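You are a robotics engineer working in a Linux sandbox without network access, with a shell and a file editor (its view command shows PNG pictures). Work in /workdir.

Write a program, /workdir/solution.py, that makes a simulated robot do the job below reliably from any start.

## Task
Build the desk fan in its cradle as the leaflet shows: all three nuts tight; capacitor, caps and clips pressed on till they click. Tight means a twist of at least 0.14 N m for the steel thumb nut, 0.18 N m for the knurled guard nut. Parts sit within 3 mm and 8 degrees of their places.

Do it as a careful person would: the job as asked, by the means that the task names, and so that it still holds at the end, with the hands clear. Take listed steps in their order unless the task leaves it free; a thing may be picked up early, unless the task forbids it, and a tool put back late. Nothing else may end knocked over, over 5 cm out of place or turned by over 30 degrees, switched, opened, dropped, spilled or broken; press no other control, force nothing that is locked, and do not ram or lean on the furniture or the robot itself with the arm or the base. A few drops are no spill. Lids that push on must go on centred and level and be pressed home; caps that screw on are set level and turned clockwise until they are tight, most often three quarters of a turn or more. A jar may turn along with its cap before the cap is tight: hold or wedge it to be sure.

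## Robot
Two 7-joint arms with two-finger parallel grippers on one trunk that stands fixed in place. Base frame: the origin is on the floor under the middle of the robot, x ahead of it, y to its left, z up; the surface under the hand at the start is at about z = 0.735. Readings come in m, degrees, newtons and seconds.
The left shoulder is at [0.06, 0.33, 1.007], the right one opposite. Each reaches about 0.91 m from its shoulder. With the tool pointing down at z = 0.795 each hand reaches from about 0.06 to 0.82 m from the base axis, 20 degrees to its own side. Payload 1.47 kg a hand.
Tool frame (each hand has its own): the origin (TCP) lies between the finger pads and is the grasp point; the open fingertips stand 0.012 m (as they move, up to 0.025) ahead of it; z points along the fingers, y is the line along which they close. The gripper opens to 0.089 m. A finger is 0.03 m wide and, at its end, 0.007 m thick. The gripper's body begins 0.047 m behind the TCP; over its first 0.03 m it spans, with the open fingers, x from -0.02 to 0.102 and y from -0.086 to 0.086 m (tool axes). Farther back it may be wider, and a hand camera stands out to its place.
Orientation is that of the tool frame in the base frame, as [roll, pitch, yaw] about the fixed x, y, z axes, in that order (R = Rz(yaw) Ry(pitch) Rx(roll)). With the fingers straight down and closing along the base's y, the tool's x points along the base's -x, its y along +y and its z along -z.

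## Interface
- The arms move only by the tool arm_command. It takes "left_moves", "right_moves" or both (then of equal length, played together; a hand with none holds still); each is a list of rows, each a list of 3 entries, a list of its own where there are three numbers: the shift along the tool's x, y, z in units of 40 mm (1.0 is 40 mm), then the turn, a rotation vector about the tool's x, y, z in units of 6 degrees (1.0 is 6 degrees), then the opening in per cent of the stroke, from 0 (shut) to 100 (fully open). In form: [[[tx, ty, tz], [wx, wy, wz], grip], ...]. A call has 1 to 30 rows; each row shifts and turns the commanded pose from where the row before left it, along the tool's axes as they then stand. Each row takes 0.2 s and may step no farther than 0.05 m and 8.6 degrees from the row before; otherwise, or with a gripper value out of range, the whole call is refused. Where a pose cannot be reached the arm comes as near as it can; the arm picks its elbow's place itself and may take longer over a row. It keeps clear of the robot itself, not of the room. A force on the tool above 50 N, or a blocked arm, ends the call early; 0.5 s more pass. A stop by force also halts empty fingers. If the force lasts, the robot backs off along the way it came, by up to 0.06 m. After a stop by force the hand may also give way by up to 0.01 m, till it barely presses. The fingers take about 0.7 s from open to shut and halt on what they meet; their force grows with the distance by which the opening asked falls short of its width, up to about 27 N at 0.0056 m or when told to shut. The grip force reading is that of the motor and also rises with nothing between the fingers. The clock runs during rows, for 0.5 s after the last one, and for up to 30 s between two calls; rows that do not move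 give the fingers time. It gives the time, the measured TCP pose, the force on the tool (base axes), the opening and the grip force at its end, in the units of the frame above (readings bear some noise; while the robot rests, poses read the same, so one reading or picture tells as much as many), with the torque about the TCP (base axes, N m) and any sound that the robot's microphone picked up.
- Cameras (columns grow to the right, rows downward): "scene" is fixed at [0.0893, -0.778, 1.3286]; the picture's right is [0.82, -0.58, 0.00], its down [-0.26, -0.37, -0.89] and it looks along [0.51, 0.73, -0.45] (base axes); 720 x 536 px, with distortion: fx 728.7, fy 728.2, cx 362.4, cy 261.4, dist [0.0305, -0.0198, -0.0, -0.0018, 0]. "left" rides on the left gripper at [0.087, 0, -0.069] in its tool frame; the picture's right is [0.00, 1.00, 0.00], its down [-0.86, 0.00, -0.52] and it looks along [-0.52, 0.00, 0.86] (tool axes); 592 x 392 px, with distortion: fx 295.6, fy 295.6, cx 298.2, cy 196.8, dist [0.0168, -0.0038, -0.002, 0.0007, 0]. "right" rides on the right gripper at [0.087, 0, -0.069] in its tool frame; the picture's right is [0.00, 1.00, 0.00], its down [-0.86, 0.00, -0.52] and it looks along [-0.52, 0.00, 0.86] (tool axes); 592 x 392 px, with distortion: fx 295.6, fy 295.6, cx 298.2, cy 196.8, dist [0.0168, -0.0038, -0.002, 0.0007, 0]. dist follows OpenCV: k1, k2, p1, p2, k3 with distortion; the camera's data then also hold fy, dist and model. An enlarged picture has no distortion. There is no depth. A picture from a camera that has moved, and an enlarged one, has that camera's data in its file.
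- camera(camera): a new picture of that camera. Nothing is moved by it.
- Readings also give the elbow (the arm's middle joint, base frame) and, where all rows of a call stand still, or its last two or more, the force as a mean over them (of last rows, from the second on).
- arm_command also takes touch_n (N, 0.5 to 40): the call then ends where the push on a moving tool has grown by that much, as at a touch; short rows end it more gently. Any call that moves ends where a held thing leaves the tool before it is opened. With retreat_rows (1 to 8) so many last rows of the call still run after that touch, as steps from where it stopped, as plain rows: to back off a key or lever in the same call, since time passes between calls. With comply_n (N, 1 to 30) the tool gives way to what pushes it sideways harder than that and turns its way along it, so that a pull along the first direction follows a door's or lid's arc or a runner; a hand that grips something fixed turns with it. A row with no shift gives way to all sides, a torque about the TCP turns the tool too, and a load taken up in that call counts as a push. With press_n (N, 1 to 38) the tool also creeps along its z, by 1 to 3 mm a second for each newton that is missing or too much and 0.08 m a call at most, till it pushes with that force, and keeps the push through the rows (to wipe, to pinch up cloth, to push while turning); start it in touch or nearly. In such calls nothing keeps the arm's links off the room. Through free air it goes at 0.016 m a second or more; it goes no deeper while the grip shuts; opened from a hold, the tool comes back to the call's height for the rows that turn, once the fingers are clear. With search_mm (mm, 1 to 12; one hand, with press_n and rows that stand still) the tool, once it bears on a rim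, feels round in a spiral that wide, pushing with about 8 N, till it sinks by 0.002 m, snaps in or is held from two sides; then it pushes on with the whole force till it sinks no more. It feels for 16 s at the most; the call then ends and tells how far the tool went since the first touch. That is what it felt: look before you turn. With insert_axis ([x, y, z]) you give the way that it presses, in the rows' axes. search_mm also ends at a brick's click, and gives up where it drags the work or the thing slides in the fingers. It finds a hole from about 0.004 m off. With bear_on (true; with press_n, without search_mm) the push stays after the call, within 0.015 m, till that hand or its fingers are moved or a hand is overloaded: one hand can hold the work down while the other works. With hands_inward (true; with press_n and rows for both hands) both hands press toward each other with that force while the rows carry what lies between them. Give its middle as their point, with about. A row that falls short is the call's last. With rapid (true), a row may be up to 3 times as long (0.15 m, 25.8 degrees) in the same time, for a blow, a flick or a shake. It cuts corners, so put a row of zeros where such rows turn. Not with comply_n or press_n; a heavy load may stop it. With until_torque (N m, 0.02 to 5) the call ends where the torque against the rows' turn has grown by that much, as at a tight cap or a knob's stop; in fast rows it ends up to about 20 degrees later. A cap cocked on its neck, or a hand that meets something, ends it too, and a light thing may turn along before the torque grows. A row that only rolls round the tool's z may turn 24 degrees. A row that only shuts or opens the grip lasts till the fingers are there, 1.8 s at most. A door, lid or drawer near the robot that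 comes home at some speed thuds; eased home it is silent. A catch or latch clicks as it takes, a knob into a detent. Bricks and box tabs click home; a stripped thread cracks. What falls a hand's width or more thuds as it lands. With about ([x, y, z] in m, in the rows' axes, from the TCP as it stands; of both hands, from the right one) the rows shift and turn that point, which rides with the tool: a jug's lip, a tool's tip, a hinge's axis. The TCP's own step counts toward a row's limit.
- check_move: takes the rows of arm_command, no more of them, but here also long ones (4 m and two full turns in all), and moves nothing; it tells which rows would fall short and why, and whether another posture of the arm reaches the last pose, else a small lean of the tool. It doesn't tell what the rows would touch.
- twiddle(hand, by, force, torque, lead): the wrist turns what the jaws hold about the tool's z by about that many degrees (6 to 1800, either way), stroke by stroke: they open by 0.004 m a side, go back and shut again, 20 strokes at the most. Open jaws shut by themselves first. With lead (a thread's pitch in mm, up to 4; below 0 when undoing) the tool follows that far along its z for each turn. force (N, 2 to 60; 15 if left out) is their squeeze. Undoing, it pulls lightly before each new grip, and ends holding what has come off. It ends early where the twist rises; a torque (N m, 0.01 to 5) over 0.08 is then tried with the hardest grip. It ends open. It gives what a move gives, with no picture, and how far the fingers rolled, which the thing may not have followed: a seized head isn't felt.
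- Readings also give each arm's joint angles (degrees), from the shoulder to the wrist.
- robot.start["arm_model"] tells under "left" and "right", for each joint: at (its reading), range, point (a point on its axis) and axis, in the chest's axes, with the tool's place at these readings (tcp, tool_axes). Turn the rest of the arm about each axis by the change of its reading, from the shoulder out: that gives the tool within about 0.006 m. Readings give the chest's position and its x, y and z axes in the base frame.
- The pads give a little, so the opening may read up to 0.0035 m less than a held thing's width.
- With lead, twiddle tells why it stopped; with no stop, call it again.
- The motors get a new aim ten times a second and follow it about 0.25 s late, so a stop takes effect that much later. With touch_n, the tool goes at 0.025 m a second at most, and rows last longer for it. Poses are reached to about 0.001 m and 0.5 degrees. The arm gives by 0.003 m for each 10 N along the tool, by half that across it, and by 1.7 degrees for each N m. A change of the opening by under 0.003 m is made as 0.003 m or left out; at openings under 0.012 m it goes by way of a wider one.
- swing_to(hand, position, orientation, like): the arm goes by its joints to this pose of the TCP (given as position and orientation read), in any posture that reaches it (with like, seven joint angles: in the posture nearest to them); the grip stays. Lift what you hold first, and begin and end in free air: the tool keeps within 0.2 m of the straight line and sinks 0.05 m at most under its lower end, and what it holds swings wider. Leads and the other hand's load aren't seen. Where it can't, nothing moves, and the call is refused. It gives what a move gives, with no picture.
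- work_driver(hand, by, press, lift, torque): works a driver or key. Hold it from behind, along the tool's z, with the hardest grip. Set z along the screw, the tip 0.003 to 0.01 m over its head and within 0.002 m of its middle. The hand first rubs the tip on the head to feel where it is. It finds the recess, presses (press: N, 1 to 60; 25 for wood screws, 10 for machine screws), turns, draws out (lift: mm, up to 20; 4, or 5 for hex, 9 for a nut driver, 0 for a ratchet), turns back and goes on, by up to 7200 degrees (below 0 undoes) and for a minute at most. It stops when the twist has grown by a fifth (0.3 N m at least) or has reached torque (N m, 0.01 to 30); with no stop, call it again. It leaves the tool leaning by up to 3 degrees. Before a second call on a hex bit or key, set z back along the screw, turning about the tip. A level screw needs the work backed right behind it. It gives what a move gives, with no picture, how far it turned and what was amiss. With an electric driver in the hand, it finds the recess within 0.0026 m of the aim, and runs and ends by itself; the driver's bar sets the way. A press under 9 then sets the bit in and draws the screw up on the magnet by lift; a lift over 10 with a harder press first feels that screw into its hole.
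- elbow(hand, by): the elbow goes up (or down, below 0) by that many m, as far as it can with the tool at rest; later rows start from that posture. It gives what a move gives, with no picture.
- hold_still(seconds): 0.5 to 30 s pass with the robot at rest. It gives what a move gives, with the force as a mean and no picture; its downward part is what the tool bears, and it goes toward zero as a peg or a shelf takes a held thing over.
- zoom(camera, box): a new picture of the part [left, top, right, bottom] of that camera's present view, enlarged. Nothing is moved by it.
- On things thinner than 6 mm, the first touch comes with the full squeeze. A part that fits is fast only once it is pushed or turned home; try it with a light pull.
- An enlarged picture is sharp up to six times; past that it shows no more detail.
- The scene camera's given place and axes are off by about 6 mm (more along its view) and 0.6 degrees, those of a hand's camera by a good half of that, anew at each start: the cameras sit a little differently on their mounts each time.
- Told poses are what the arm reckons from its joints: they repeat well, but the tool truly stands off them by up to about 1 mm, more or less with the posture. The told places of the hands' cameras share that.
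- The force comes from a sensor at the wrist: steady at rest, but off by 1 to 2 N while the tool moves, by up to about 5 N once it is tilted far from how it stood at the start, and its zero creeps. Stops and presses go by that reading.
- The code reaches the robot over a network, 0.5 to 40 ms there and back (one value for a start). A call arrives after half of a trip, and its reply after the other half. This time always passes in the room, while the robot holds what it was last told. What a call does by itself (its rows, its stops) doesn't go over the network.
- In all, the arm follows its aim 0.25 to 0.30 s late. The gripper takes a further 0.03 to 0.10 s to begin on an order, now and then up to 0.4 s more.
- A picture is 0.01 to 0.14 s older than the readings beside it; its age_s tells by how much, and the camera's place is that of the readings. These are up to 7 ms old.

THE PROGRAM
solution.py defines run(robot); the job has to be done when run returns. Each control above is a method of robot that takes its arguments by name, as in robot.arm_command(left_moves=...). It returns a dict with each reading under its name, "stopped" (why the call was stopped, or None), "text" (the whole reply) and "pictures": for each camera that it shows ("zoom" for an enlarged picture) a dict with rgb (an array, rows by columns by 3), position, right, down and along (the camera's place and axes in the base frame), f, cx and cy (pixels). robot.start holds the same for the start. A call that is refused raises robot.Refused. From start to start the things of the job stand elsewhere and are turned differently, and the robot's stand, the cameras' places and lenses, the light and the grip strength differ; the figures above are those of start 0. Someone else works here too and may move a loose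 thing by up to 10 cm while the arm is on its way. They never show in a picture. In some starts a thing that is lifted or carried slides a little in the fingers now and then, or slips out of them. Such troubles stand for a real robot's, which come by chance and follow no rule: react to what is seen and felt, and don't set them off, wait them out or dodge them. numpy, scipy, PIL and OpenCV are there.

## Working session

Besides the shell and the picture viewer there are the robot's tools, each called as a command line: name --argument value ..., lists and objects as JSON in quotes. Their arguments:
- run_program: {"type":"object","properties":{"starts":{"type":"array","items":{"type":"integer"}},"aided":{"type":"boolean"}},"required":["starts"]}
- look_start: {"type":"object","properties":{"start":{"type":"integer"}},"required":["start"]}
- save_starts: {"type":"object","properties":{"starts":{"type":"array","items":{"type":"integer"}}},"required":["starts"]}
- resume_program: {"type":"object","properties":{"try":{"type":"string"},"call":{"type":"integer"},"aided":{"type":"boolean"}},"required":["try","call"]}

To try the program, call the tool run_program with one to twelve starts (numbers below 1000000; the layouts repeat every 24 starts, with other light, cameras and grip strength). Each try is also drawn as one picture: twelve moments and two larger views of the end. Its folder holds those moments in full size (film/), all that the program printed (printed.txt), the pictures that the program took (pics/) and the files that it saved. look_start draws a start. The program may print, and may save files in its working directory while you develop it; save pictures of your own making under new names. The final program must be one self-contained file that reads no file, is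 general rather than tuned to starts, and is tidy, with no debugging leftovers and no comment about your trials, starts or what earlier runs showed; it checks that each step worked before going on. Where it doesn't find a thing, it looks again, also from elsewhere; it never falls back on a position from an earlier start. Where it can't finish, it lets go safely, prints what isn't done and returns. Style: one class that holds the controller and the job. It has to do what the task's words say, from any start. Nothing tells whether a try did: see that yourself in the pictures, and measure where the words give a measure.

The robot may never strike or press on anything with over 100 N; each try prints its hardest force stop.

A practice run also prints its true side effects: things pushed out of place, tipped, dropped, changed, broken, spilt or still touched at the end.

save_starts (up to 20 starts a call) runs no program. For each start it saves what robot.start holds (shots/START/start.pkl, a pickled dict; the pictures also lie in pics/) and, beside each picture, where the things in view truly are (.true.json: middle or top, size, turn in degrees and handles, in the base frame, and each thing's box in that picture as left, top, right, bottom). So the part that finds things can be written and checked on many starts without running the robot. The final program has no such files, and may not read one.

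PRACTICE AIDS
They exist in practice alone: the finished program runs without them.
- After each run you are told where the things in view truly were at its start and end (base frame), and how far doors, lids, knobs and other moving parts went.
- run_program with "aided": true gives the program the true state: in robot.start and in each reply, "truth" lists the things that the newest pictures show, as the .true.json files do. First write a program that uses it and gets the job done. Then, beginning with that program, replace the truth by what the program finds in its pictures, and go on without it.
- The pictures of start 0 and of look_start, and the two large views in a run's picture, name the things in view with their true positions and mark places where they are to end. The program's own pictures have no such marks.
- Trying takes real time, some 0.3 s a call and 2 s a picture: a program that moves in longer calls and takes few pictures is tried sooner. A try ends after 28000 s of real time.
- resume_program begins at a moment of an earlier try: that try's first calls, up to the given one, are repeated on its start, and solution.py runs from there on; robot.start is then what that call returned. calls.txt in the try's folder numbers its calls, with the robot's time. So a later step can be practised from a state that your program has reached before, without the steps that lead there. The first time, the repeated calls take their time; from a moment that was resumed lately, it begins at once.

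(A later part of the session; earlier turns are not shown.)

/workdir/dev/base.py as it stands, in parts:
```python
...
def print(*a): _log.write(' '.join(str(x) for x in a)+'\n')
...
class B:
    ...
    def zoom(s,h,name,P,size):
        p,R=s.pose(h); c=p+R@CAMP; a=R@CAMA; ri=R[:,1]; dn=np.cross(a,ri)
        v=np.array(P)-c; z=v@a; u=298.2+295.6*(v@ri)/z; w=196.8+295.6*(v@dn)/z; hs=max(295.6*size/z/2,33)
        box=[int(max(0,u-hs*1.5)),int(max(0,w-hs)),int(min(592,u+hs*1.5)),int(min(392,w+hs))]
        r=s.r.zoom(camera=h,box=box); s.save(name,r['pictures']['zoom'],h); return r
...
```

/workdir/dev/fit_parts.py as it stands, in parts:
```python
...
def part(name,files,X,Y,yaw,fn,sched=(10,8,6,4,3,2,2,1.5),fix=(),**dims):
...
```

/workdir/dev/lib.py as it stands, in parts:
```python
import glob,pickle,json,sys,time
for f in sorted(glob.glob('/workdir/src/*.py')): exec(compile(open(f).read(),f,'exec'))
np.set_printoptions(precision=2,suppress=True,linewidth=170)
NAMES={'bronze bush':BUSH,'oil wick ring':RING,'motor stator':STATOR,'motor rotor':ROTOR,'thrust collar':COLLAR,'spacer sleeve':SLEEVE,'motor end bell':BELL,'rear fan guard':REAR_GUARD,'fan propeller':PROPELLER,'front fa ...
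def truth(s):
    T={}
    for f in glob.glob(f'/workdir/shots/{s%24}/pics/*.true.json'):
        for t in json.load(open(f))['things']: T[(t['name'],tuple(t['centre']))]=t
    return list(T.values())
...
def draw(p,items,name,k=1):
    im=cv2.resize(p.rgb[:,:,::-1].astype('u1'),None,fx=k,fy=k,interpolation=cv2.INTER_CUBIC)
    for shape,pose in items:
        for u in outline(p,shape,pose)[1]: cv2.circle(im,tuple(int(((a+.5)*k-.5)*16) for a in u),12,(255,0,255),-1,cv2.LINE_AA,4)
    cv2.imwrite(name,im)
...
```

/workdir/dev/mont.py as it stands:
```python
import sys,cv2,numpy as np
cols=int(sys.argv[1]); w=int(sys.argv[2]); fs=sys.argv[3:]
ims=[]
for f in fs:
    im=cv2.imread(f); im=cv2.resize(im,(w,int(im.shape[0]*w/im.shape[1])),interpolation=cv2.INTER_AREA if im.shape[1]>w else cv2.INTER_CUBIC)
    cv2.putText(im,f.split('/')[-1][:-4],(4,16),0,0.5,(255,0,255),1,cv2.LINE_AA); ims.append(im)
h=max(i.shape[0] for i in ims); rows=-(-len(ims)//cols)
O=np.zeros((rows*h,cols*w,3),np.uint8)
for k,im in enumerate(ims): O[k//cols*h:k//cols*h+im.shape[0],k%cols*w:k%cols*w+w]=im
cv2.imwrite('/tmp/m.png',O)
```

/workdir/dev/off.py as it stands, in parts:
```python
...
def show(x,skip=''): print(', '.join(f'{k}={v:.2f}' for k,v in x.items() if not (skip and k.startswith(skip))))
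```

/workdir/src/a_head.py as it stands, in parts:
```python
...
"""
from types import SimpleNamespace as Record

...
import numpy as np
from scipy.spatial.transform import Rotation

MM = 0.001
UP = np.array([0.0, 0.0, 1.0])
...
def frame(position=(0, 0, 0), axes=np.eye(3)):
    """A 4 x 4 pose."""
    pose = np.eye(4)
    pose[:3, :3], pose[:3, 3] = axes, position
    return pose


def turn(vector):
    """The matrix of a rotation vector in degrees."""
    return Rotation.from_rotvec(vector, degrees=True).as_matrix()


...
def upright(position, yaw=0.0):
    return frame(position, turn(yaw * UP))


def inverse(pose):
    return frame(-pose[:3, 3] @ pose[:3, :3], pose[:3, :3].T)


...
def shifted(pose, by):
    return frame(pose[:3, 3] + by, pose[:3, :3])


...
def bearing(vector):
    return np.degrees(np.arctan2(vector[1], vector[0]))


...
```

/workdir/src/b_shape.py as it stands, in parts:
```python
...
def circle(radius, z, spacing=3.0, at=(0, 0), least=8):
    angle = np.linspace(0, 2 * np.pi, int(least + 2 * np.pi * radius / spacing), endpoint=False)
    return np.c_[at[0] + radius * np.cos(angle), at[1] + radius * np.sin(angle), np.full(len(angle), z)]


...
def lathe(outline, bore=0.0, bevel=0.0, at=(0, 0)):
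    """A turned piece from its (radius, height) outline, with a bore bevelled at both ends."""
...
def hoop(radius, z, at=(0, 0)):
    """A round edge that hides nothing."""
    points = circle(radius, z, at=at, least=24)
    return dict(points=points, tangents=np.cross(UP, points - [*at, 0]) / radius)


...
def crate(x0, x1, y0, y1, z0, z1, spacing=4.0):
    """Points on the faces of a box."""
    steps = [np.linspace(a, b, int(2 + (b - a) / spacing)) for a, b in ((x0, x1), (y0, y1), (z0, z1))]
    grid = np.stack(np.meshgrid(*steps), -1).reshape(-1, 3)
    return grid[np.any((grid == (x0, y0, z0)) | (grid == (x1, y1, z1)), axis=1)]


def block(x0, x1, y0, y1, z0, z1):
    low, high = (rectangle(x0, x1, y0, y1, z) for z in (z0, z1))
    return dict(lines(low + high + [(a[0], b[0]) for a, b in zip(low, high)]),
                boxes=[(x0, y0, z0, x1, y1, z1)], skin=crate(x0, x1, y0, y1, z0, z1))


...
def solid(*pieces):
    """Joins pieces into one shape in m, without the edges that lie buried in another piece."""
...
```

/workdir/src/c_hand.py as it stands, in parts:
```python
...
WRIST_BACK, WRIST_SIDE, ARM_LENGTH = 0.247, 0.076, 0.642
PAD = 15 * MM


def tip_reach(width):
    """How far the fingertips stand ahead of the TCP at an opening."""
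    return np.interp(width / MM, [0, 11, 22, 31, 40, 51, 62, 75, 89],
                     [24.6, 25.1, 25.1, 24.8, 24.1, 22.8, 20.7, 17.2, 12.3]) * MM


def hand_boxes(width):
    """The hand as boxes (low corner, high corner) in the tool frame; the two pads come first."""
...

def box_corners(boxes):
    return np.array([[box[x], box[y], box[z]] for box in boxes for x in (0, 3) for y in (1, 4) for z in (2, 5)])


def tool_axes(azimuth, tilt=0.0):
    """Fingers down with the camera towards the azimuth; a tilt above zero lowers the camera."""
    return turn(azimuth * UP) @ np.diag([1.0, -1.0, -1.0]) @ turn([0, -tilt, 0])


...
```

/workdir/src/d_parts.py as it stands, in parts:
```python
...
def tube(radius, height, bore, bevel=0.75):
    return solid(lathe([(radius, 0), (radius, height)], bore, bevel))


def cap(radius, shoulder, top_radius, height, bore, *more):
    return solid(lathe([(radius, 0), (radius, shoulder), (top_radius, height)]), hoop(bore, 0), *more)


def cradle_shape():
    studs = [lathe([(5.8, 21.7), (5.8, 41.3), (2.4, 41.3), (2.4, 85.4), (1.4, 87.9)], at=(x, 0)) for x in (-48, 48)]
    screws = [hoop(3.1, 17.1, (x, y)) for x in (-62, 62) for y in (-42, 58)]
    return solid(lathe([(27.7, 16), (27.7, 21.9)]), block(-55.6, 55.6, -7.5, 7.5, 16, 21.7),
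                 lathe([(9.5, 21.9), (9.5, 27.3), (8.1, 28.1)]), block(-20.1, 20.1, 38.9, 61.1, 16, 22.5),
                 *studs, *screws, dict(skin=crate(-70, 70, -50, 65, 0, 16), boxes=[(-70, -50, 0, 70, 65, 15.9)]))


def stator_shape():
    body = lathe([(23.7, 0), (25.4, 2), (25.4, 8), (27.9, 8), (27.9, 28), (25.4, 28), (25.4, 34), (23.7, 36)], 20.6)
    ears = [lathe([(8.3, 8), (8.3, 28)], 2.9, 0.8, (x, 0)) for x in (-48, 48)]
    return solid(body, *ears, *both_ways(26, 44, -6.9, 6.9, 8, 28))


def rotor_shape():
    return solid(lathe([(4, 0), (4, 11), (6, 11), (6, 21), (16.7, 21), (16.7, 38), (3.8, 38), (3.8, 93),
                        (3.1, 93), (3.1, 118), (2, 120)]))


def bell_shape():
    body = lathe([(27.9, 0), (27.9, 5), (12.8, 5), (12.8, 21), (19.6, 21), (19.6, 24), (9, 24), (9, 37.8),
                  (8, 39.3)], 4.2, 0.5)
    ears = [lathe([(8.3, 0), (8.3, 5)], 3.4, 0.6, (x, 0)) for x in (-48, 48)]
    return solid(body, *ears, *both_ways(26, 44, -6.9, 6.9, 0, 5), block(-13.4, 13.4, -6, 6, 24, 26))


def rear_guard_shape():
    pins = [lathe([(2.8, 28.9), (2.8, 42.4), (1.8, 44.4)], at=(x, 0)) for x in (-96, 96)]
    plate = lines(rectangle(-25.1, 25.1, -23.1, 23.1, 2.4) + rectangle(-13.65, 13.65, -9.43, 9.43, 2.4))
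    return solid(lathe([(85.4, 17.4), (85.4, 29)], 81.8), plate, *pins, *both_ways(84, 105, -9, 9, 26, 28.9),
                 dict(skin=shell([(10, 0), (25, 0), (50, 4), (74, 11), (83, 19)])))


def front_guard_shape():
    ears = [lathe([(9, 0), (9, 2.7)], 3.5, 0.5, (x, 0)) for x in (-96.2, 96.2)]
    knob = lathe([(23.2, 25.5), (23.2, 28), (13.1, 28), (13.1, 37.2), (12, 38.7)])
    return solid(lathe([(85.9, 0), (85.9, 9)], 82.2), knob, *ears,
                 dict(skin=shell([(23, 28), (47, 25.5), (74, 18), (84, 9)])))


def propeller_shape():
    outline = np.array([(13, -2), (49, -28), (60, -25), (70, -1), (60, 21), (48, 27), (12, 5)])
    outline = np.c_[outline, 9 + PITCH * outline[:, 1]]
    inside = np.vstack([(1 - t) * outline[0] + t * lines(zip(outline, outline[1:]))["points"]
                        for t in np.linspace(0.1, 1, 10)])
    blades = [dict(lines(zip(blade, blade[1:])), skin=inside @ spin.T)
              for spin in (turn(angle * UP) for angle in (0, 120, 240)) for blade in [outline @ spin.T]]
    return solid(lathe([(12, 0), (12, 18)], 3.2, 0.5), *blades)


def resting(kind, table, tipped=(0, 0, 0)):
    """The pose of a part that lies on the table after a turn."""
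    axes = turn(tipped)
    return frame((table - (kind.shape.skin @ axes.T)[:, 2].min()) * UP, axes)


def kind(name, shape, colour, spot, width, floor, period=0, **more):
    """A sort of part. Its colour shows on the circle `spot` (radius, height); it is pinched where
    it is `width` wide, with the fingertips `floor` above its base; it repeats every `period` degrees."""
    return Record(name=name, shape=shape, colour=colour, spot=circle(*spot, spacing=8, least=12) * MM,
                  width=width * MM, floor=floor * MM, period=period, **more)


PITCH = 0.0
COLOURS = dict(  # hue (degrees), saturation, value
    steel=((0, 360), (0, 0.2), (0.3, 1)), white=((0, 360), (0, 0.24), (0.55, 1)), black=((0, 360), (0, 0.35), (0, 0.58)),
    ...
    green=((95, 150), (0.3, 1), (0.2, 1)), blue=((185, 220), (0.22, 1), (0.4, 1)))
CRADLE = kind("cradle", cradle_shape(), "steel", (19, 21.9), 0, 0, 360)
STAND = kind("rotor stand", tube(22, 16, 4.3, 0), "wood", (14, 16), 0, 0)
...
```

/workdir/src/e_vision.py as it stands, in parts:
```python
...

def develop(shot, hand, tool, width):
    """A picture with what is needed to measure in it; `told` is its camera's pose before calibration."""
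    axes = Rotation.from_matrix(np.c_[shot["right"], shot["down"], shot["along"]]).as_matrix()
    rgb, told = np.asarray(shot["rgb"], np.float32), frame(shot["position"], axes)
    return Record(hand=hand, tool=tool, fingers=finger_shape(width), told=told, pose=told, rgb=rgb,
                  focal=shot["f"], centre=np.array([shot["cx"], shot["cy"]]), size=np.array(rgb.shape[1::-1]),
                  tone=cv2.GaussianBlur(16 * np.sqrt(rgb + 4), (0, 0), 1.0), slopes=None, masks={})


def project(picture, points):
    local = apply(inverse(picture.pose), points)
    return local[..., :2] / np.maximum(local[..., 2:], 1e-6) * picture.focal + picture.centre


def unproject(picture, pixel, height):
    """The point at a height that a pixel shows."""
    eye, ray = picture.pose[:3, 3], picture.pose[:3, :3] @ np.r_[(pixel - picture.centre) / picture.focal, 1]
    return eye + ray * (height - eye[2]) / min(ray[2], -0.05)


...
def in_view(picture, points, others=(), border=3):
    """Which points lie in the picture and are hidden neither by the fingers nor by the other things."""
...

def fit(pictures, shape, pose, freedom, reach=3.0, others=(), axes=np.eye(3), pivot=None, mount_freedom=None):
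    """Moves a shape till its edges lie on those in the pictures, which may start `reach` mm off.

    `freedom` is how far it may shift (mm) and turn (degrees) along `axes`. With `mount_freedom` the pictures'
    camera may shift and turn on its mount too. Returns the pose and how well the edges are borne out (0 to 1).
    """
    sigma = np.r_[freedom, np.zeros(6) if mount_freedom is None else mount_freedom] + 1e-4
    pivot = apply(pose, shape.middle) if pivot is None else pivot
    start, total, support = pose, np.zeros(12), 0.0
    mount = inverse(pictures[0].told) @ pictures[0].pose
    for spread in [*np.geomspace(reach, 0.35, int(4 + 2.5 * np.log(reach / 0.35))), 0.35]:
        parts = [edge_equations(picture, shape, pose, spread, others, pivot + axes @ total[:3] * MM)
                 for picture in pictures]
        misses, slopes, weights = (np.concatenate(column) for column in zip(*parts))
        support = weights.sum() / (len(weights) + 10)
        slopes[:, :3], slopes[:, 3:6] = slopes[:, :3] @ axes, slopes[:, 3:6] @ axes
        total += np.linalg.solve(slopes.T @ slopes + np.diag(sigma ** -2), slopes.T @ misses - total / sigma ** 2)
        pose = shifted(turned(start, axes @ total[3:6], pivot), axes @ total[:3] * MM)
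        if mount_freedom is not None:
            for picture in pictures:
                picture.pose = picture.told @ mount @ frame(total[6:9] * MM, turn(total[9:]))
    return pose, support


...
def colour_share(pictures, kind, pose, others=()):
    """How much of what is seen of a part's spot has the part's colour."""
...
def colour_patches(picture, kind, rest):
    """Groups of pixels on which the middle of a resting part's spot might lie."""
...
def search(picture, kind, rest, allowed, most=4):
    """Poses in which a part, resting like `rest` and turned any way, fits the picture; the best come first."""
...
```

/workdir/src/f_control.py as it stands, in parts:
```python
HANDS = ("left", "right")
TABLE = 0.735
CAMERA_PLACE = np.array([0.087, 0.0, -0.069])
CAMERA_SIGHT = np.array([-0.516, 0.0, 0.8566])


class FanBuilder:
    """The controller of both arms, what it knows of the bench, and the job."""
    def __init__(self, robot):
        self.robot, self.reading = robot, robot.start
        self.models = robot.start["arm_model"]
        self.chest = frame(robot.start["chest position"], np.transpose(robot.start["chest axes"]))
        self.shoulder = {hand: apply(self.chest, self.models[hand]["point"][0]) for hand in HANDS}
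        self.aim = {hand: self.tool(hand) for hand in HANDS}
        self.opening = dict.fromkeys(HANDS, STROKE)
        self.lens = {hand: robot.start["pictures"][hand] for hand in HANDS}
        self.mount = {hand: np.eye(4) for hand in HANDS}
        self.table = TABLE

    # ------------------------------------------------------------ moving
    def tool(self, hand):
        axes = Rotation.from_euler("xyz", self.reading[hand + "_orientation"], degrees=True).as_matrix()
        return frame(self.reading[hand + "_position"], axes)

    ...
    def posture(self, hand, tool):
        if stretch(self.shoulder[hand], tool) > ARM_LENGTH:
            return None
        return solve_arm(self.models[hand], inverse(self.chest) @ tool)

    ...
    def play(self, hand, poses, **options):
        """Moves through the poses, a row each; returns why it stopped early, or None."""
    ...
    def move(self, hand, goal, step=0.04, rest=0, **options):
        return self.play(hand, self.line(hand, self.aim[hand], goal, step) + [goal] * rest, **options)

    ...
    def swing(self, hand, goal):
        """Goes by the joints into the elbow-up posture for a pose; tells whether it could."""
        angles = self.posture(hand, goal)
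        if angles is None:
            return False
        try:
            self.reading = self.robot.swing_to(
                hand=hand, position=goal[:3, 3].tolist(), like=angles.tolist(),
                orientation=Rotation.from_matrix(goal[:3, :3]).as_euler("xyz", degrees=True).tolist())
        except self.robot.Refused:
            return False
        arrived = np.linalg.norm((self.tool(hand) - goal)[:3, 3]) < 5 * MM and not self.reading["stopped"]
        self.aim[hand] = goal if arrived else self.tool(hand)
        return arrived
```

View /tmp/m.png

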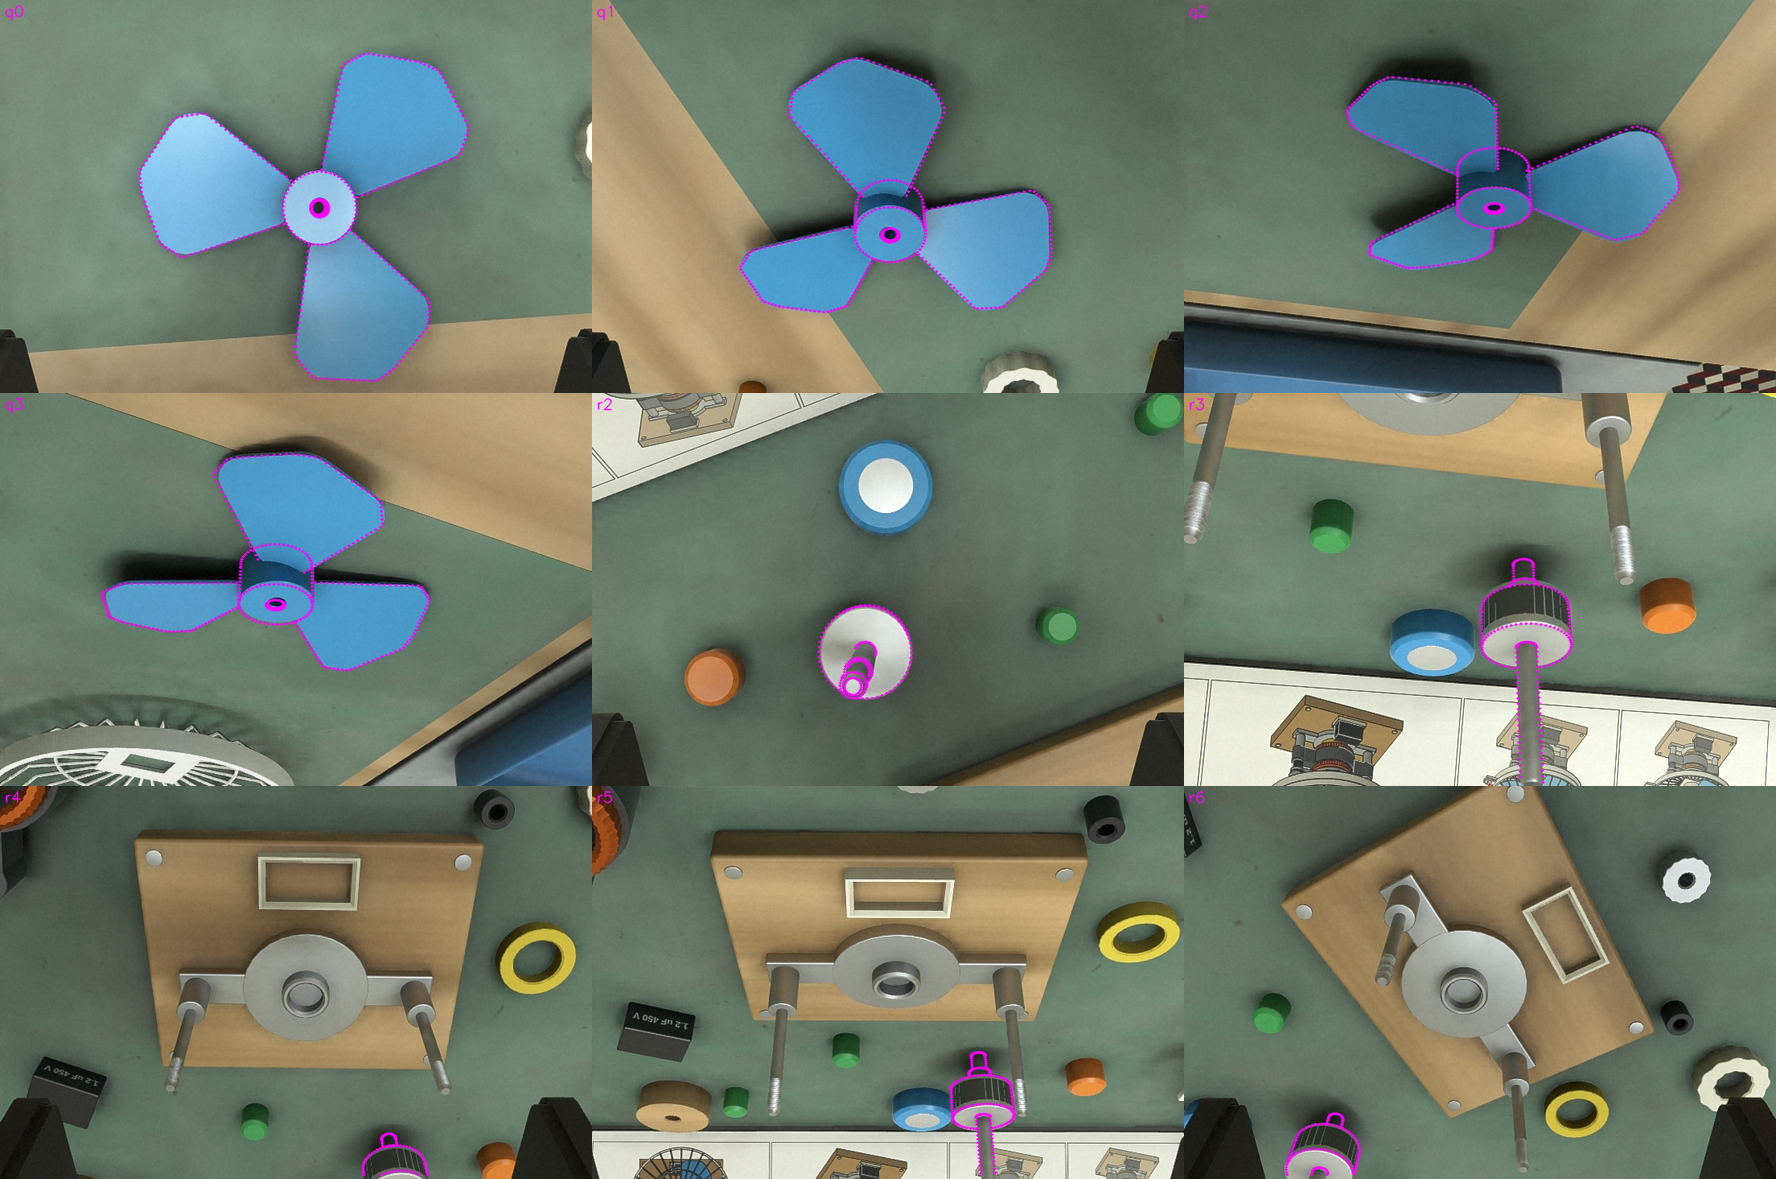

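```bash
cd /workdir && python3 - <<'E'
s=open('src/d_parts.py').read()
s=s.replace("""[(13, -2), (49, -28), (60, -25), (70, -1), (60, 21), (48, 27), (12, 5)])
    outline = np.c_[outline, 9 + PITCH * outline[:, 1]]""","""[(12, -8.5), (49.5, -28.3), (60, -24.6), (70, -4), (70, 4), (60, 24.6), (49.5, 28.5), (12, 8.5)])
    outline = np.c_[outline, 8.8 - 0.225 * outline[:, 1]]""").replace("lathe([(12, 0), (12, 18)], 3.2, 0.5)","lathe([(13.9, 0), (13.9, 18)], 3.1, 0.5)").replace("PITCH = 0.0\n","")
s=s.replace("(1 - t) * outline[0] + t *","(1 - t) * outline[[0, -1]].mean(0) + t *")
i=s.index('def kind('); j=s.index('COLOURS =');k=s.index('CRADLE =')
s=s[:i]+'''def kind(name, shape, colour, spot, period=0, width=0, band=(0, 0), **more):
    """A sort of part. Its colour shows on the circle `spot` (radius, height) and it repeats every `period` degrees.

    It is pinched where it is `width` wide, on the `band` of heights, with the fingertips at the band's foot.
    """
    usual = dict(out=0.0, yaws=range(0, 360, 15), tilt=25, count=1, rests=[(0, 0, 0)])
    return Record(name=name, shape=shape, colour=colour, spot=circle(*spot, spacing=8, least=12) * MM, period=period,
                  width=width * MM, band=np.multiply(band, MM), **{**usual, **more})


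'''+s[j:k]+'''
CRADLE = kind("cradle", cradle_shape(), "steel", (19, 21.9), 360)
STAND = kind("wooden stand", tube(22, 16, 4.3, 0), "wood", (14, 16))
BUSH = kind("bronze bush", tube(7, 12, 4.3), "bronze", (5.8, 11.5), 0, 14, (7.3, 12))
RING = kind("oil wick ring", tube(17, 8, 10.9, 0), "yellow", (14, 7), 0, 34, (1.5, 8))
STATOR = kind("stator", stator_shape(), "orange", (23, 35), 180, 55.8, (11, 28))
ROTOR = kind("rotor", rotor_shape(), "steel", (11, 31), 0, 7.6, (66, 93), tilt=61, rests=[(0, 0, 0), (0, 90, 0)])
COLLAR = kind("thrust collar", tube(9, 10, 4.25), "red", (7, 9), 0, 18, (3, 10))
SLEEVE = kind("spacer sleeve", tube(6.3, 12, 3), "black", (4.5, 9), 0, 12.6, (2.5, 12), count=2)
BELL = kind("end bell", bell_shape(), "steel", (16.5, 23), 180, 18, (27.5, 38))
NUT = kind("thumb nut", solid(lathe([(6, 0), (6, 3), (9.8, 3), (9.8, 12)], 2.9, 0.75)), "steel", (6.7, 11), 0,
           20, (5, 12), tilt=0, count=2)
CAPACITOR = kind("capacitor", solid(block(-17, 17, -8, 8, 0, 26)), "black", (6, 13), 180, 34, (10, 26),
                 yaws=(90, 270), rests=[(90, 0, 0), (0, 0, 0)])
REAR_GUARD = kind("rear guard", rear_guard_shape(), "white", (19.5, 2), 180, 5, (21, 29), out=83 * MM)
GUARD_NUT = kind("guard nut", tube(17.6, 11, 9.4), "white", (13.5, 10), 0, 36, (2.5, 11), tilt=0)
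PROPELLER = kind("propeller", propeller_shape(), "blue", (9, 16), 120, 28, (12.8, 18))
SPINNER = kind("spinner cap", cap(11, 12.5, 9, 14.7, 3.2), "orange", (6, 10), 0, 22, (3, 12.5))
FRONT_GUARD = kind("front guard", front_guard_shape(), "white", (17, 27), 180, 26.2, (29.5, 37.5))
CLIP = kind("guard clip", cap(7.1, 13.4, 5.5, 15.8, 3), "green", (4, 11), 0, 14.2, (4, 13.4), count=2)
BADGE = kind("badge cap", cap(19, 12, 17, 14, 13.3, hoop(11, 14.3)), "blue", (15.5, 12), 0, 38, (2.5, 12))
LOOSE = [REAR_GUARD, FRONT_GUARD, PROPELLER, STATOR, BELL, STAND, BADGE, GUARD_NUT, RING, SPINNER, COLLAR, CLIP,
         ROTOR, BUSH, NUT, CAPACITOR, SLEEVE]


def step(kind, seat, entry, yaw=0, host=CRADLE, release=None, finish=None):
    """One part's place in the cradle. Its base meets its peg or hole on `host` at the height `entry`."""
    return Record(kind=kind, seat=upright(np.multiply(seat, MM), yaw), entry=entry * MM, host=host,
                  release=(release or seat[2]) * MM, finish=finish)


JOB = [
    step(BUSH, (0, 0, 22), 28),
    step(RING, (0, 0, 22), 34),
    step(STATOR, (0, 0, 33), 80),
    step(ROTOR, (0, 0, 23), 69),
    step(COLLAR, (0, 0, 61), 143, host=ROTOR, release=73),
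    step(SLEEVE, (48, 0, 61), 88),
    step(SLEEVE, (-48, 0, 61), 88),
    step(BELL, (0, 0, 73), 143, host=ROTOR),
    step(NUT, (48, 0, 78), 88, finish=0.14),
    step(NUT, (-48, 0, 78), 88, finish=0.14),
    step(CAPACITOR, (0, 50, 16), 23, finish="click"),
    step(REAR_GUARD, (0, 0, 97), 143),
    step(GUARD_NUT, (0, 0, 99.5), 143, finish=0.18),
    step(PROPELLER, (0, 0, 117), 143, yaw=180, host=ROTOR),
    step(SPINNER, (0, 0, 135), 143, host=ROTOR, finish="click"),
    step(FRONT_GUARD, (0, 0, 126), 150, host=REAR_GUARD),
    step(CLIP, (96, 0, 129), 142, host=REAR_GUARD, finish="click"),
    step(CLIP, (-96, 0, 129), 142, host=REAR_GUARD, finish="click"),
    step(BADGE, (0, 0, 154), 165, host=FRONT_GUARD, finish="click"),
]

# Room kept free of the hands, in the cradle's frame: the leaflet behind it and the neighbours' things at both sides.
LEAFLET = crate(-215, 215, 0, 0, 0, 290, 10) @ turn([18, 0, 0]).T + [0, -203, 0]
KEEP_OUT = MM * np.vstack([LEAFLET, crate(-620, -432, -220, -20, 0, 140, 10), crate(-620, -450, -20, 150, 0, 40, 10),
                           crate(432, 620, -20, 240, 0, 30, 10)])


def grip_pose(kind, style, yaw):
    """The tool's pose in a part's frame for a style of pinch from one side."""
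    axes = tool_axes(0, style.tilt)
    tips = np.array([style.offset, style.side * kind.out, style.floor + PAD * abs(axes[2, 0])])
    return upright((0, 0, 0), yaw) @ frame(tips - tip_reach(kind.width) * axes[:, 2], axes)


def pinch_styles(kind, final):
    """Ways to pinch a part, the soundest first; only some of them do for its final place."""
    styles = []
    floors = [kind.band[0]] + ([] if final or kind.band[0] > 0.011 else [1.5 * MM, -4 * MM, -9 * MM])
    for tilt, offset, floor, side in product(range(-96, 97, 12), (0, -4, 4, -8, 8), floors, (1, -1)[:1 + (kind.out > 0)]):
        if final and (abs(tilt) > kind.tilt or offset and not kind.tilt):
            continue
        style = Record(tilt=tilt, offset=offset * MM, floor=floor, side=side)
        heights = np.arange(min(floor, kind.band[0]).clip(0), kind.band[1], 0.5 * MM)
        line = apply(inverse(grip_pose(kind, style, 0)), np.outer(heights, UP))
        contact = np.sum((np.abs(line[:, 0]) < PAD - 3 * MM) & (line[:, 2] < tip_reach(kind.width))) / 2
        style.cost = abs(tilt) / 12 + abs(offset) / 6 + 8 / max(contact, 1) + max(-floor / MM, 0) + (floor != floors[0])
        if contact >= 3:
            styles.append(style)
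    return sorted(styles, key=lambda style: style.cost)


'''
open('src/d_parts.py','w').write(s)
s=open('src/a_head.py').read().replace('from types','from itertools import product\nfrom types'); open('src/a_head.py','w').write(s)
s=open('src/c_hand.py').read()
s=s.replace('''def box_corners(boxes):
    return np.array([[box[x], box[y], box[z]] for box in boxes for x in (0, 3) for y in (1, 4) for z in (2, 5)])
''','''def hand_skin(width):
    """Points on the hand's surface, in the tool frame."""
    return MM * np.vstack([crate(*box[[0, 3, 1, 4, 2, 5]], 15) for box in hand_boxes(width) / MM])
''').replace('PAD = 15 * MM\n','PAD = 15 * MM\nCAMERA_PLACE = np.array([0.087, 0.0, -0.069])\nCAMERA_SIGHT = np.array([-0.516, 0.0, 0.8566])\n')
open('src/c_hand.py','w').write(s)
s=open('src/e_vision.py').read()
s=s.replace('''def develop(shot, hand, tool, width):
    """A picture with what is needed to measure in it; `told` is its camera's pose before calibration."""
    axes = Rotation.from_matrix(np.c_[shot["right"], shot["down"], shot["along"]]).as_matrix()
    rgb, told = np.asarray(shot["rgb"], np.float32), frame(shot["position"], axes)
''','''def camera_pose(shot):
    return frame(shot["position"], Rotation.from_matrix(np.c_[shot["right"], shot["down"], shot["along"]]).as_matrix())


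def develop(shot, hand, tool, width):
    """A picture with what is needed to measure in it; `told` is its camera's pose before calibration."""
    rgb, told = np.asarray(shot["rgb"], np.float32), camera_pose(shot)
''')
open('src/e_vision.py','w').write(s)
s=open('src/f_control.py').read()
s=s.replace('''CAMERA_PLACE = np.array([0.087, 0.0, -0.069])
CAMERA_SIGHT = np.array([-0.516, 0.0, 0.8566])
''','''SIDE = dict(left=1, right=-1)
''')
s=s.replace('''        self.aim = {hand: self.tool(hand) for hand in HANDS}
''','''        self.offset = {hand: np.zeros(3) for hand in HANDS}
        self.aim = {hand: self.tool(hand) for hand in HANDS}
''').replace('''        self.table = TABLE
''','''        self.camera = {hand: inverse(self.tool(hand)) @ camera_pose(self.lens[hand]) for hand in HANDS}
        self.table, self.cradle, self.things = TABLE, None, []
        self.load = dict.fromkeys(HANDS)
        self.working = None
''').replace('return frame(self.reading[hand + "_position"], axes)','return frame(self.reading[hand + "_position"] + self.offset[hand], axes)').replace('position=goal[:3, 3].tolist()','position=(goal[:3, 3] - self.offset[hand]).tolist()')
s+='''
    def obstacles(self, without=None):
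        clouds = [apply(thing.pose, thing.kind.shape.skin) for thing in self.things if thing is not without]
        return np.vstack(clouds + [apply(self.cradle.pose, KEEP_OUT)])

    def lifts(self, hand, poses):
        """How much each pose has to be raised to keep the hand and its load well above everything."""
        load = self.load[hand]
        body = hand_skin(self.opening[hand] if load is None else load.kind.width)
        if load:
            body = np.vstack([body, apply(load.held, load.kind.shape.skin[::3])])

        def cells(points):
            return tuple(np.clip((points[:, :2] + (0, 0.75)) // 0.005, 0, 299).astype(int).T)

        cloud, heights = self.obstacles(load), np.full((300, 300), self.table, np.float32)
        np.maximum.at(heights, cells(cloud), cloud[:, 2])
        heights = cv2.dilate(heights, np.ones((7, 7))) + 0.02
        return np.array([max(0, (heights[cells(points)] - points[:, 2]).max())
                         for points in (apply(pose, body) for pose in poses)])

    def travel(self, hand, goal):
        """Goes up, across and down to a pose, clear of all that is known."""
        start = self.aim[hand]
        poses = [start] + self.line(hand, start, goal, step=0.02)
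        heights = np.array([pose[2, 3] for pose in poses]) + self.lifts(hand, poses)
        heights = maximum_filter1d(heights, 3)
        heights = np.minimum(np.maximum.accumulate(heights), np.maximum.accumulate(heights[::-1])[::-1])
        path = [start]
        for pose in [shifted(pose, (height - pose[2, 3]) * UP) for pose, height in zip(poses, heights)] + [goal]:
            path += self.line(hand, path[-1], pose, step=0.03, angle=8)
        if self.play(hand, path[1:] + [goal]) or np.linalg.norm((self.tool(hand) - goal)[:3, 3]) > 4 * MM:
            raise RuntimeError(f"the {hand} hand did not get where it was sent")

    def take_turn(self, hand):
        """Parks the other hand, and gives this one its elbow-up posture back."""
        if self.working not in (None, hand):
            self.park(self.working)
        self.working = hand
        if abs(self.reading[hand + "_joint angles"][2]) > 12:
            high = shifted(self.aim[hand], (self.lifts(hand, [self.aim[hand]])[0] + 0.04) * UP)
            if self.posture(hand, high) is not None:
                self.move(hand, high)
                self.swing(hand, high)

    def park(self, hand):
        home = frame([0.33, 0.40 * SIDE[hand], 1.06], tool_axes(0))
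        if self.cradle:
            self.travel(hand, home)
        self.swing(hand, home)
        self.working = None
'''
open('src/f_control.py','w').write(s)
s=open('src/a_head.py').read().replace('from scipy.sp','from scipy.ndimage import maximum_filter1d\nfrom scipy.sp'); open('src/a_head.py','w').write(s)
E
cat > src/g_look.py <<'E'

    # ------------------------------------------------------------ looking

    def picture(self, hand, box):
        shot = self.robot.zoom(camera=hand, box=[int(side) for side in box])["pictures"]["zoom"]
        picture = develop(shot, hand, self.tool(hand), self.width(hand))
        picture.told = shifted(picture.told, self.offset[hand])
        picture.pose = picture.told @ self.mount[hand]
        return picture

    def look(self, hand, point, radius):
        """An enlarged picture of all that lies within a radius of a point."""
        lens = self.lens[hand]
        local = apply(inverse(self.tool(hand) @ self.camera[hand] @ self.mount[hand]), point)
        size = np.array(lens["rgb"].shape[1::-1])
        half = np.minimum(max(1.15 * lens["f"] * radius / local[2], 33) * np.array([1.25, 1]), size / 2)
        middle = np.clip(local[:2] / local[2] * lens["f"] + (lens["cx"], lens["cy"]), half, size - half)
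        return self.picture(hand, np.round(np.r_[middle - half, middle + half]))

    def look_at(self, hand, kind, pose):
        return self.look(hand, apply(pose, kind.shape.middle), max(kind.shape.radius + 0.01, 0.03))

    def survey(self, places):
        """Pictures from high above places on the bench."""
        pictures, axes = [], tool_axes(0, -20)
        for hand in HANDS:
            for x, y in places:
                goal = frame((x, y, self.table + 0.4) - axes @ CAMERA_PLACE, axes)
                if (y >= 0) != (hand == "left") or self.posture(hand, goal) is None:
                    continue
                if self.cradle:
                    self.take_turn(hand)
                    self.travel(hand, goal)
                else:
                    self.swing(hand, goal)
                pictures += [self.picture(hand, (left, 0, left + 300, 250)) for left in (30, 262)]
            if not self.cradle:
                self.park(hand)
        return pictures

    def on_bench(self, point):
        if not self.cradle:
            return 0.35 < point[0] < 0.85 and abs(point[1]) < 0.3
        x, y, _ = apply(inverse(self.cradle.pose), point)
        return point[0] > 0.2 and abs(x) < 0.5 and y > (-0.2 if abs(x) < 0.22 else -0.3)

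    def find(self, pictures, kind, rests, known):
        """The things of a kind that the pictures show apart from the known ones, the likeliest first."""
        clouds = np.vstack([np.zeros((1, 3))] + [apply(thing.pose, thing.kind.shape.skin) for thing in known])
        tree, sightings = cKDTree(clouds), []

        def free(picture, point):
            sight = point + np.outer(np.linspace(0, 0.3, 30), picture.pose[:3, 3] - point)
            return self.on_bench(point) and tree.query(sight)[0].min() > 5 * MM

        for picture, rest in product(pictures, rests):
            for pose in search(picture, kind, resting(kind, self.table, rest), lambda point: free(picture, point)):
                pose, support = fit([picture], kind.shape, pose, [4, 4, 0.7, 0, 0, 4], 2, known)
                seen = len(outline(picture, kind.shape, pose, known)[0])
                whole = len(outline(picture, kind.shape, pose, clip=False)[0])
                score = support * min(seen / whole / 0.8, 1) * colour_share([picture], kind, pose, known)
                if free(picture, apply(pose, kind.spot).mean(0)):
                    sightings.append(Record(kind=kind, pose=pose, score=score, seated=False))
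        found = []
        for thing in sorted(sightings, key=lambda thing: -thing.score):
            middles = [apply(other.pose, kind.shape.middle) for other in found + [thing]]
            if thing.score > 0.25 and all(np.linalg.norm(other - middles[-1]) > kind.shape.radius for other in middles[:-1]):
                found.append(thing)
        return found

    def calibrate(self, hand):
        """Looks at the cradle from all round, to learn how the camera sits and where this arm has the cradle."""
        middle, pictures = apply(self.cradle.pose, (0, 0, 0.035)), []
        outward = bearing(middle - self.shoulder[hand])
        for azimuth, tilt in ((-140, -15), (-80, 8), (-40, -31), (0, 8), (40, -31), (80, 8), (140, -15)):
            axes = tool_axes(outward + azimuth, tilt)
            goal = frame(middle - axes @ (0.25 * CAMERA_SIGHT + CAMERA_PLACE), axes)
            if self.posture(hand, goal) is not None and not self.lifts(hand, [goal])[0]:
                self.take_turn(hand)
                self.travel(hand, goal)
                pictures.append(self.look(hand, middle, 0.08))
        pose = self.cradle.pose
        for reach in (9, 3):
            pose, support = fit(pictures, CRADLE.shape, pose, [9, 9, 3, 0, 0, 2], reach, mount_freedom=[4] * 3 + [0.4] * 3)
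        if support < 0.3:
            raise RuntimeError(f"the {hand} camera could not be calibrated on the cradle")
        self.mount[hand] = inverse(pictures[0].told) @ pictures[0].pose
        return pose

    def get_bearings(self):
        """Finds the cradle, makes both arms agree on its place, and finds the parts."""
        for hand in HANDS:
            self.park(hand)
        pictures = self.survey(VIEWS[0])
        found = self.find(pictures, CRADLE, CRADLE.rests, [])
        if not found:
            found = self.find(self.survey(VIEWS[1]), CRADLE, CRADLE.rests, [])
        if not found:
            raise RuntimeError("the cradle was not found")
        self.cradle = found[0]
        self.cradle.seated, self.things = True, [self.cradle]
        seen = {hand: self.calibrate(hand) for hand in HANDS}
        self.cradle.pose = shifted(seen["left"], (seen["right"] - seen["left"])[:3, 3] / 2)
        self.table = self.cradle.pose[2, 3]
        for hand in HANDS:
            self.offset[hand] = (self.cradle.pose - seen[hand])[:3, 3]
            self.aim[hand] = shifted(self.aim[hand], self.offset[hand])
        for picture in pictures:
            picture.pose = shifted(picture.told, self.offset[picture.hand]) @ self.mount[picture.hand]
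        self.take_stock(pictures)

    def take_stock(self, pictures):
        """Replaces what is known of the loose things by what the pictures show."""
        self.things = [thing for thing in self.things if thing.seated]
        for kind in LOOSE:
            missing = kind.count - sum(thing.kind is kind for thing in self.things)
            if missing:
                self.things += self.find(pictures, kind, kind.rests, self.things)[:missing]
E
sed -i 's/^from scipy.spatial.transform/from scipy.spatial import cKDTree\nfrom scipy.spatial.transform/' src/a_head.py
python3 - <<'E'
s=open('/workdir/src/f_control.py').read()
s=s.replace('SIDE = dict(left=1, right=-1)\n','''SIDE = dict(left=1, right=-1)
VIEWS = ([(0.36, 0.24), (0.56, 0.3), (0.74, 0.27), (0.52, 0), (0.36, -0.24), (0.56, -0.3), (0.74, -0.27), (0.72, -0.02)],
         [(0.3, 0), (0.45, 0.36), (0.68, 0.38), (0.66, 0.12), (0.45, -0.1), (0.45, -0.38), (0.68, -0.38), (0.73, -0.14)])
''')
open('/workdir/src/f_control.py','w').write(s)
E
cat > /tmp/c.py <<'E'
exec(open('/workdir/dev/lib.py').read())
for s in map(int,sys.argv[1:]):
    t0=time.time(); P=survey(s); TR=truth(s)
    b=FanBuilder.__new__(FanBuilder); b.table=.735; b.cradle=None
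    b.cradle=b.find(P,CRADLE,CRADLE.rests,[])[0]; b.cradle.seated=True; b.things=[b.cradle]; t1=time.time()
    def who(e):
        c=apply(e.pose,e.kind.shape.middle)
        if e.kind not in NAMES.values() if False else not any(e.kind is k for k in NAMES.values()): return '?'
        return '*' if any(NAMES.get(t['name']) is e.kind and np.linalg.norm((t['centre']-c)[:2])<0.018 for t in TR) else 'x'
    out=[]
    for k in LOOSE:
        F=b.find(P,k,k.rests,b.things); b.things+=F[:k.count]
        out.append(k.name.replace(' ','')[:7]+' '+','.join(f'{e.score*100:.0f}{who(e)}' for e in F[:k.count+1]))
    print(s,f'{t1-t0:.0f}s {time.time()-t1:.0f}s cradle {b.cradle.score:.2f} yaw {bearing(b.cradle.pose[:3,0]):.0f}','; '.join(out))
E
export OMP_NUM_THREADS=1; (timeout 500 python3 -u /tmp/c.py 5 4 7 8 > /tmp/o5 2>&1 & timeout 500 python3 -u /tmp/c.py 16 10 11 23 > /tmp/o16 2>&1; wait); cat /tmp/o5 /tmp/o16
```

```text
Traceback (most recent call last):
  File "/tmp/c.py", line 1, in <module>
    exec(open('/workdir/dev/lib.py').read())
    ~~~~^^^^^^^^^^^^^^^^^^^^^^^^^^^^^^^^^^^^
  File "<string>", line 2, in <module>
  File "/workdir/src/g_look.py", line 4
    def picture(self, hand, box):
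IndentationError: unexpected indent
Traceback (most recent call last):
  File "/tmp/c.py", line 1, in <module>
    exec(open('/workdir/dev/lib.py').read())
    ~~~~^^^^^^^^^^^^^^^^^^^^^^^^^^^^^^^^^^^^
  File "<string>", line 2, in <module>
  File "/workdir/src/g_look.py", line 4
    def picture(self, hand, box):
IndentationError: unexpected indent
```

```bash
cd /workdir && python3 - <<'E'
s=open('dev/lib.py').read()
s=s.replace("for f in sorted(glob.glob('/workdir/src/*.py')): exec(compile(open(f).read(),f,'exec'))","open('/tmp/all.py','w').write(_src:=''.join(open(f).read() for f in sorted(glob.glob('/workdir/src/*.py')))); exec(compile(_src,'/tmp/all.py','exec'))")
open('dev/lib.py','w').write(s)
E
export OMP_NUM_THREADS=1; (timeout 500 python3 -u /tmp/c.py 5 4 7 8 > /tmp/o5 2>&1 & timeout 500 python3 -u /tmp/c.py 16 10 11 23 > /tmp/o16 2>&1; wait); cat /tmp/o5 /tmp/o16
```

```text
5 26s 65s cradle 0.57 yaw 90 reargua 67*,37x; frontgu 65*; propell 64*; stator 52*; endbell 62*,29x; woodens 64?; badgeca 51?; guardnu 50*; oilwick 61*; spinner 58*; thrustc 60*; guardcl 55?,54?; rotor 40x,40x; bronzeb 60*; thumbnu 59*,58*,40x; capacit 58*,41x; spacers 56*,55*,48*
4 19s 52s cradle 0.52 yaw 90 reargua 57*,41x; frontgu 59*; propell 60*; stator 55*; endbell 55*,26x; woodens 65?; badgeca 50?; guardnu 55*,27x; oilwick 63*; spinner 45*; thrustc 60*; guardcl 55?,44?,43?; rotor 54*,42x; bronzeb 61*; thumbnu 69*,59*,39x; capacit 53*,42x; spacers 52*,48*,29x
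7 10s 51s cradle 0.57 yaw 90 reargua 56*; frontgu 67*; propell 63*; stator 64*; endbell 53*,26x; woodens 62?; badgeca 52?; guardnu 54*,26x; oilwick 64*; spinner 53*; thrustc 60*; guardcl 53?,53?; rotor 52*,33x; bronzeb 63*; thumbnu 71*,61*,41x; capacit 54*,44x; spacers 55*,51*,28x
8 16s 60s cradle 0.58 yaw 90 reargua 64*,26x; frontgu 56*; propell 65*; stator 58*; endbell 62*,28x; woodens 65?; badgeca 54?; guardnu 57*; oilwick 70*; spinner 57*; thrustc 64*; guardcl 57?,48?; rotor 53*,38x; bronzeb 64*,53*; thumbnu 70*,61*,40x; capacit 61*,41x; spacers 60*,57*,45*
16 15s 50s cradle 0.55 yaw 89 reargua 62*,33x; frontgu 53*; propell 62*; stator 50*; endbell 61*,28x; woodens 60?; badgeca 42?; guardnu 52*,29x; oilwick 64*; spinner 54*; thrustc 57*,34*; guardcl 47?,46?,44?; rotor 53*,36x; bronzeb 56*,45*; thumbnu 74*,61*,37x; capacit 52*,44x; spacers 56*,54*,52*
10 21s 65s cradle 0.58 yaw 90 reargua 66*,31x; frontgu 55*; propell 71*; stator 56*; endbell 66*,29x; woodens 65?; badgeca 57?; guardnu 70*; oilwick 70*; spinner 56*; thrustc 62*; guardcl 51?,47?; rotor 40x,39x; bronzeb 61*; thumbnu 63*,62*,46x; capacit 54*,53x; spacers 62*,56*
11 14s 44s cradle 0.58 yaw 90 reargua 65*; frontgu 61*; propell 67*; stator 54*; endbell 64*; woodens 65?; badgeca 57?; guardnu 61*; oilwick 65*; spinner 59*; thrustc 64*; guardcl 56?,54?; rotor 33x,30x; bronzeb 62*; thumbnu 65*,65*,41x; capacit 46*,44x; spacers 58*,58*,55*
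23 23s 63s cradle 0.45 yaw 90 reargua 44*; frontgu 47*; propell 51*; stator 48*; endbell 47*,29x; woodens 54?; badgeca 52?; guardnu 59*,27x; oilwick 59*; spinner 50*; thrustc 59*; guardcl 52?,52?,43?; rotor 52*,38x; bronzeb 66*; thumbnu 61*,55*,39x; capacit 53x,49*; spacers 55*,54*,50*
```

```bash
cd /workdir && cat > /tmp/d.py <<'E'
exec(open('/workdir/dev/lib.py').read())
n=0
def crop(p,k,T,name):
    draw(p,[(k.shape,T)],'/tmp/t.png',3); im=cv2.imread('/tmp/t.png'); u=(project(p,apply(T,k.shape.middle))*3).astype(int)
    im=cv2.copyMakeBorder(im,300,300,300,300,0); cv2.imwrite(name,im[u[1]+75:u[1]+525,u[0]+75:u[0]+525])
for s in (5,10,11):
    P=survey(s); t=[t for t in truth(s) if t['name']=='motor rotor'][0]; print(t['centre'],t['yaw'])
    for p in P:
        c=np.array(t['centre'])
        if not in_view(p,c[None],border=70).all(): continue
        rest=resting(ROTOR,.735,(0,90,0))
        F=search(p,ROTOR,rest,lambda q:np.linalg.norm(q-c)<0.06)
        print(s,len(F),[len(pt) for pt in colour_patches(p,ROTOR,rest) if np.linalg.norm(unproject(p,pt.mean(0),.752)-c)<0.06])
        for T in F[:1]:
            T,sup=fit([p],ROTOR.shape,T,[4,4,.7,0,0,4],2); print(sup,colour_share([p],ROTOR,T)); crop(p,ROTOR,T,f'/tmp/w{n:02d}.png'); n+=1
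for s in (10,23):
    P=survey(s); L=[]
    for p in P:
        for r in CAPACITOR.rests:
          for T in search(p,CAPACITOR,resting(CAPACITOR,.735,r),lambda q:0.2<q[0]<0.8 and abs(q[1])<0.55):
            T,sup=fit([p],CAPACITOR.shape,T,[4,4,.7,0,0,4],2); L.append((sup,p,T))
    L.sort(key=lambda e:-e[0])
    for sup,p,T in L[:7]: print(s,round(sup,2),T[:3,3]); crop(p,CAPACITOR,T,f'/tmp/w{n:02d}.png'); n+=1
E
rm -f /tmp/w??.png; OMP_NUM_THREADS=1 timeout 400 python3 /tmp/d.py; python3 dev/mont.py 6 300 /tmp/w??.png
```

```text
[0.732, -0.091, 0.752] 93.0
5 4 [2, 317, 36, 112, 1]
0.40693458952739725 0.84765625
5 3 [1, 146, 64, 171]
0.364932005094695 0.75
[0.488, 0.033, 0.752] 89.0
10 1 [142]
0.34554857530621824 0.7330078125
10 1 [139]
0.28329908294099687 0.6875
10 1 [310]
0.2529077713344079 0.7
10 3 [6, 126, 150]
0.4384008790323124 0.61875
[0.639, -0.214, 0.752] -178.0
11 1 [65]
0.32765177913800425 0.8525390625
11 0 []
10 0.6 [0.59 0.11 0.74]
10 0.59 [ 0.72 -0.27  0.73]
10 0.55 [ 0.77 -0.45  0.73]
10 0.54 [0.6  0.09 0.74]
10 0.53 [ 0.73 -0.26  0.74]
10 0.53 [ 0.77 -0.44  0.74]
10 0.53 [ 0.72 -0.27  0.73]
23 0.58 [ 0.73 -0.29  0.74]
23 0.57 [ 0.73 -0.29  0.74]
23 0.52 [ 0.72 -0.41  0.74]
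23 0.51 [0.74 0.25 0.73]
23 0.5 [0.64 0.18 0.74]
23 0.5 [0.73 0.19 0.74]
23 0.5 [0.67 0.25 0.74]
```

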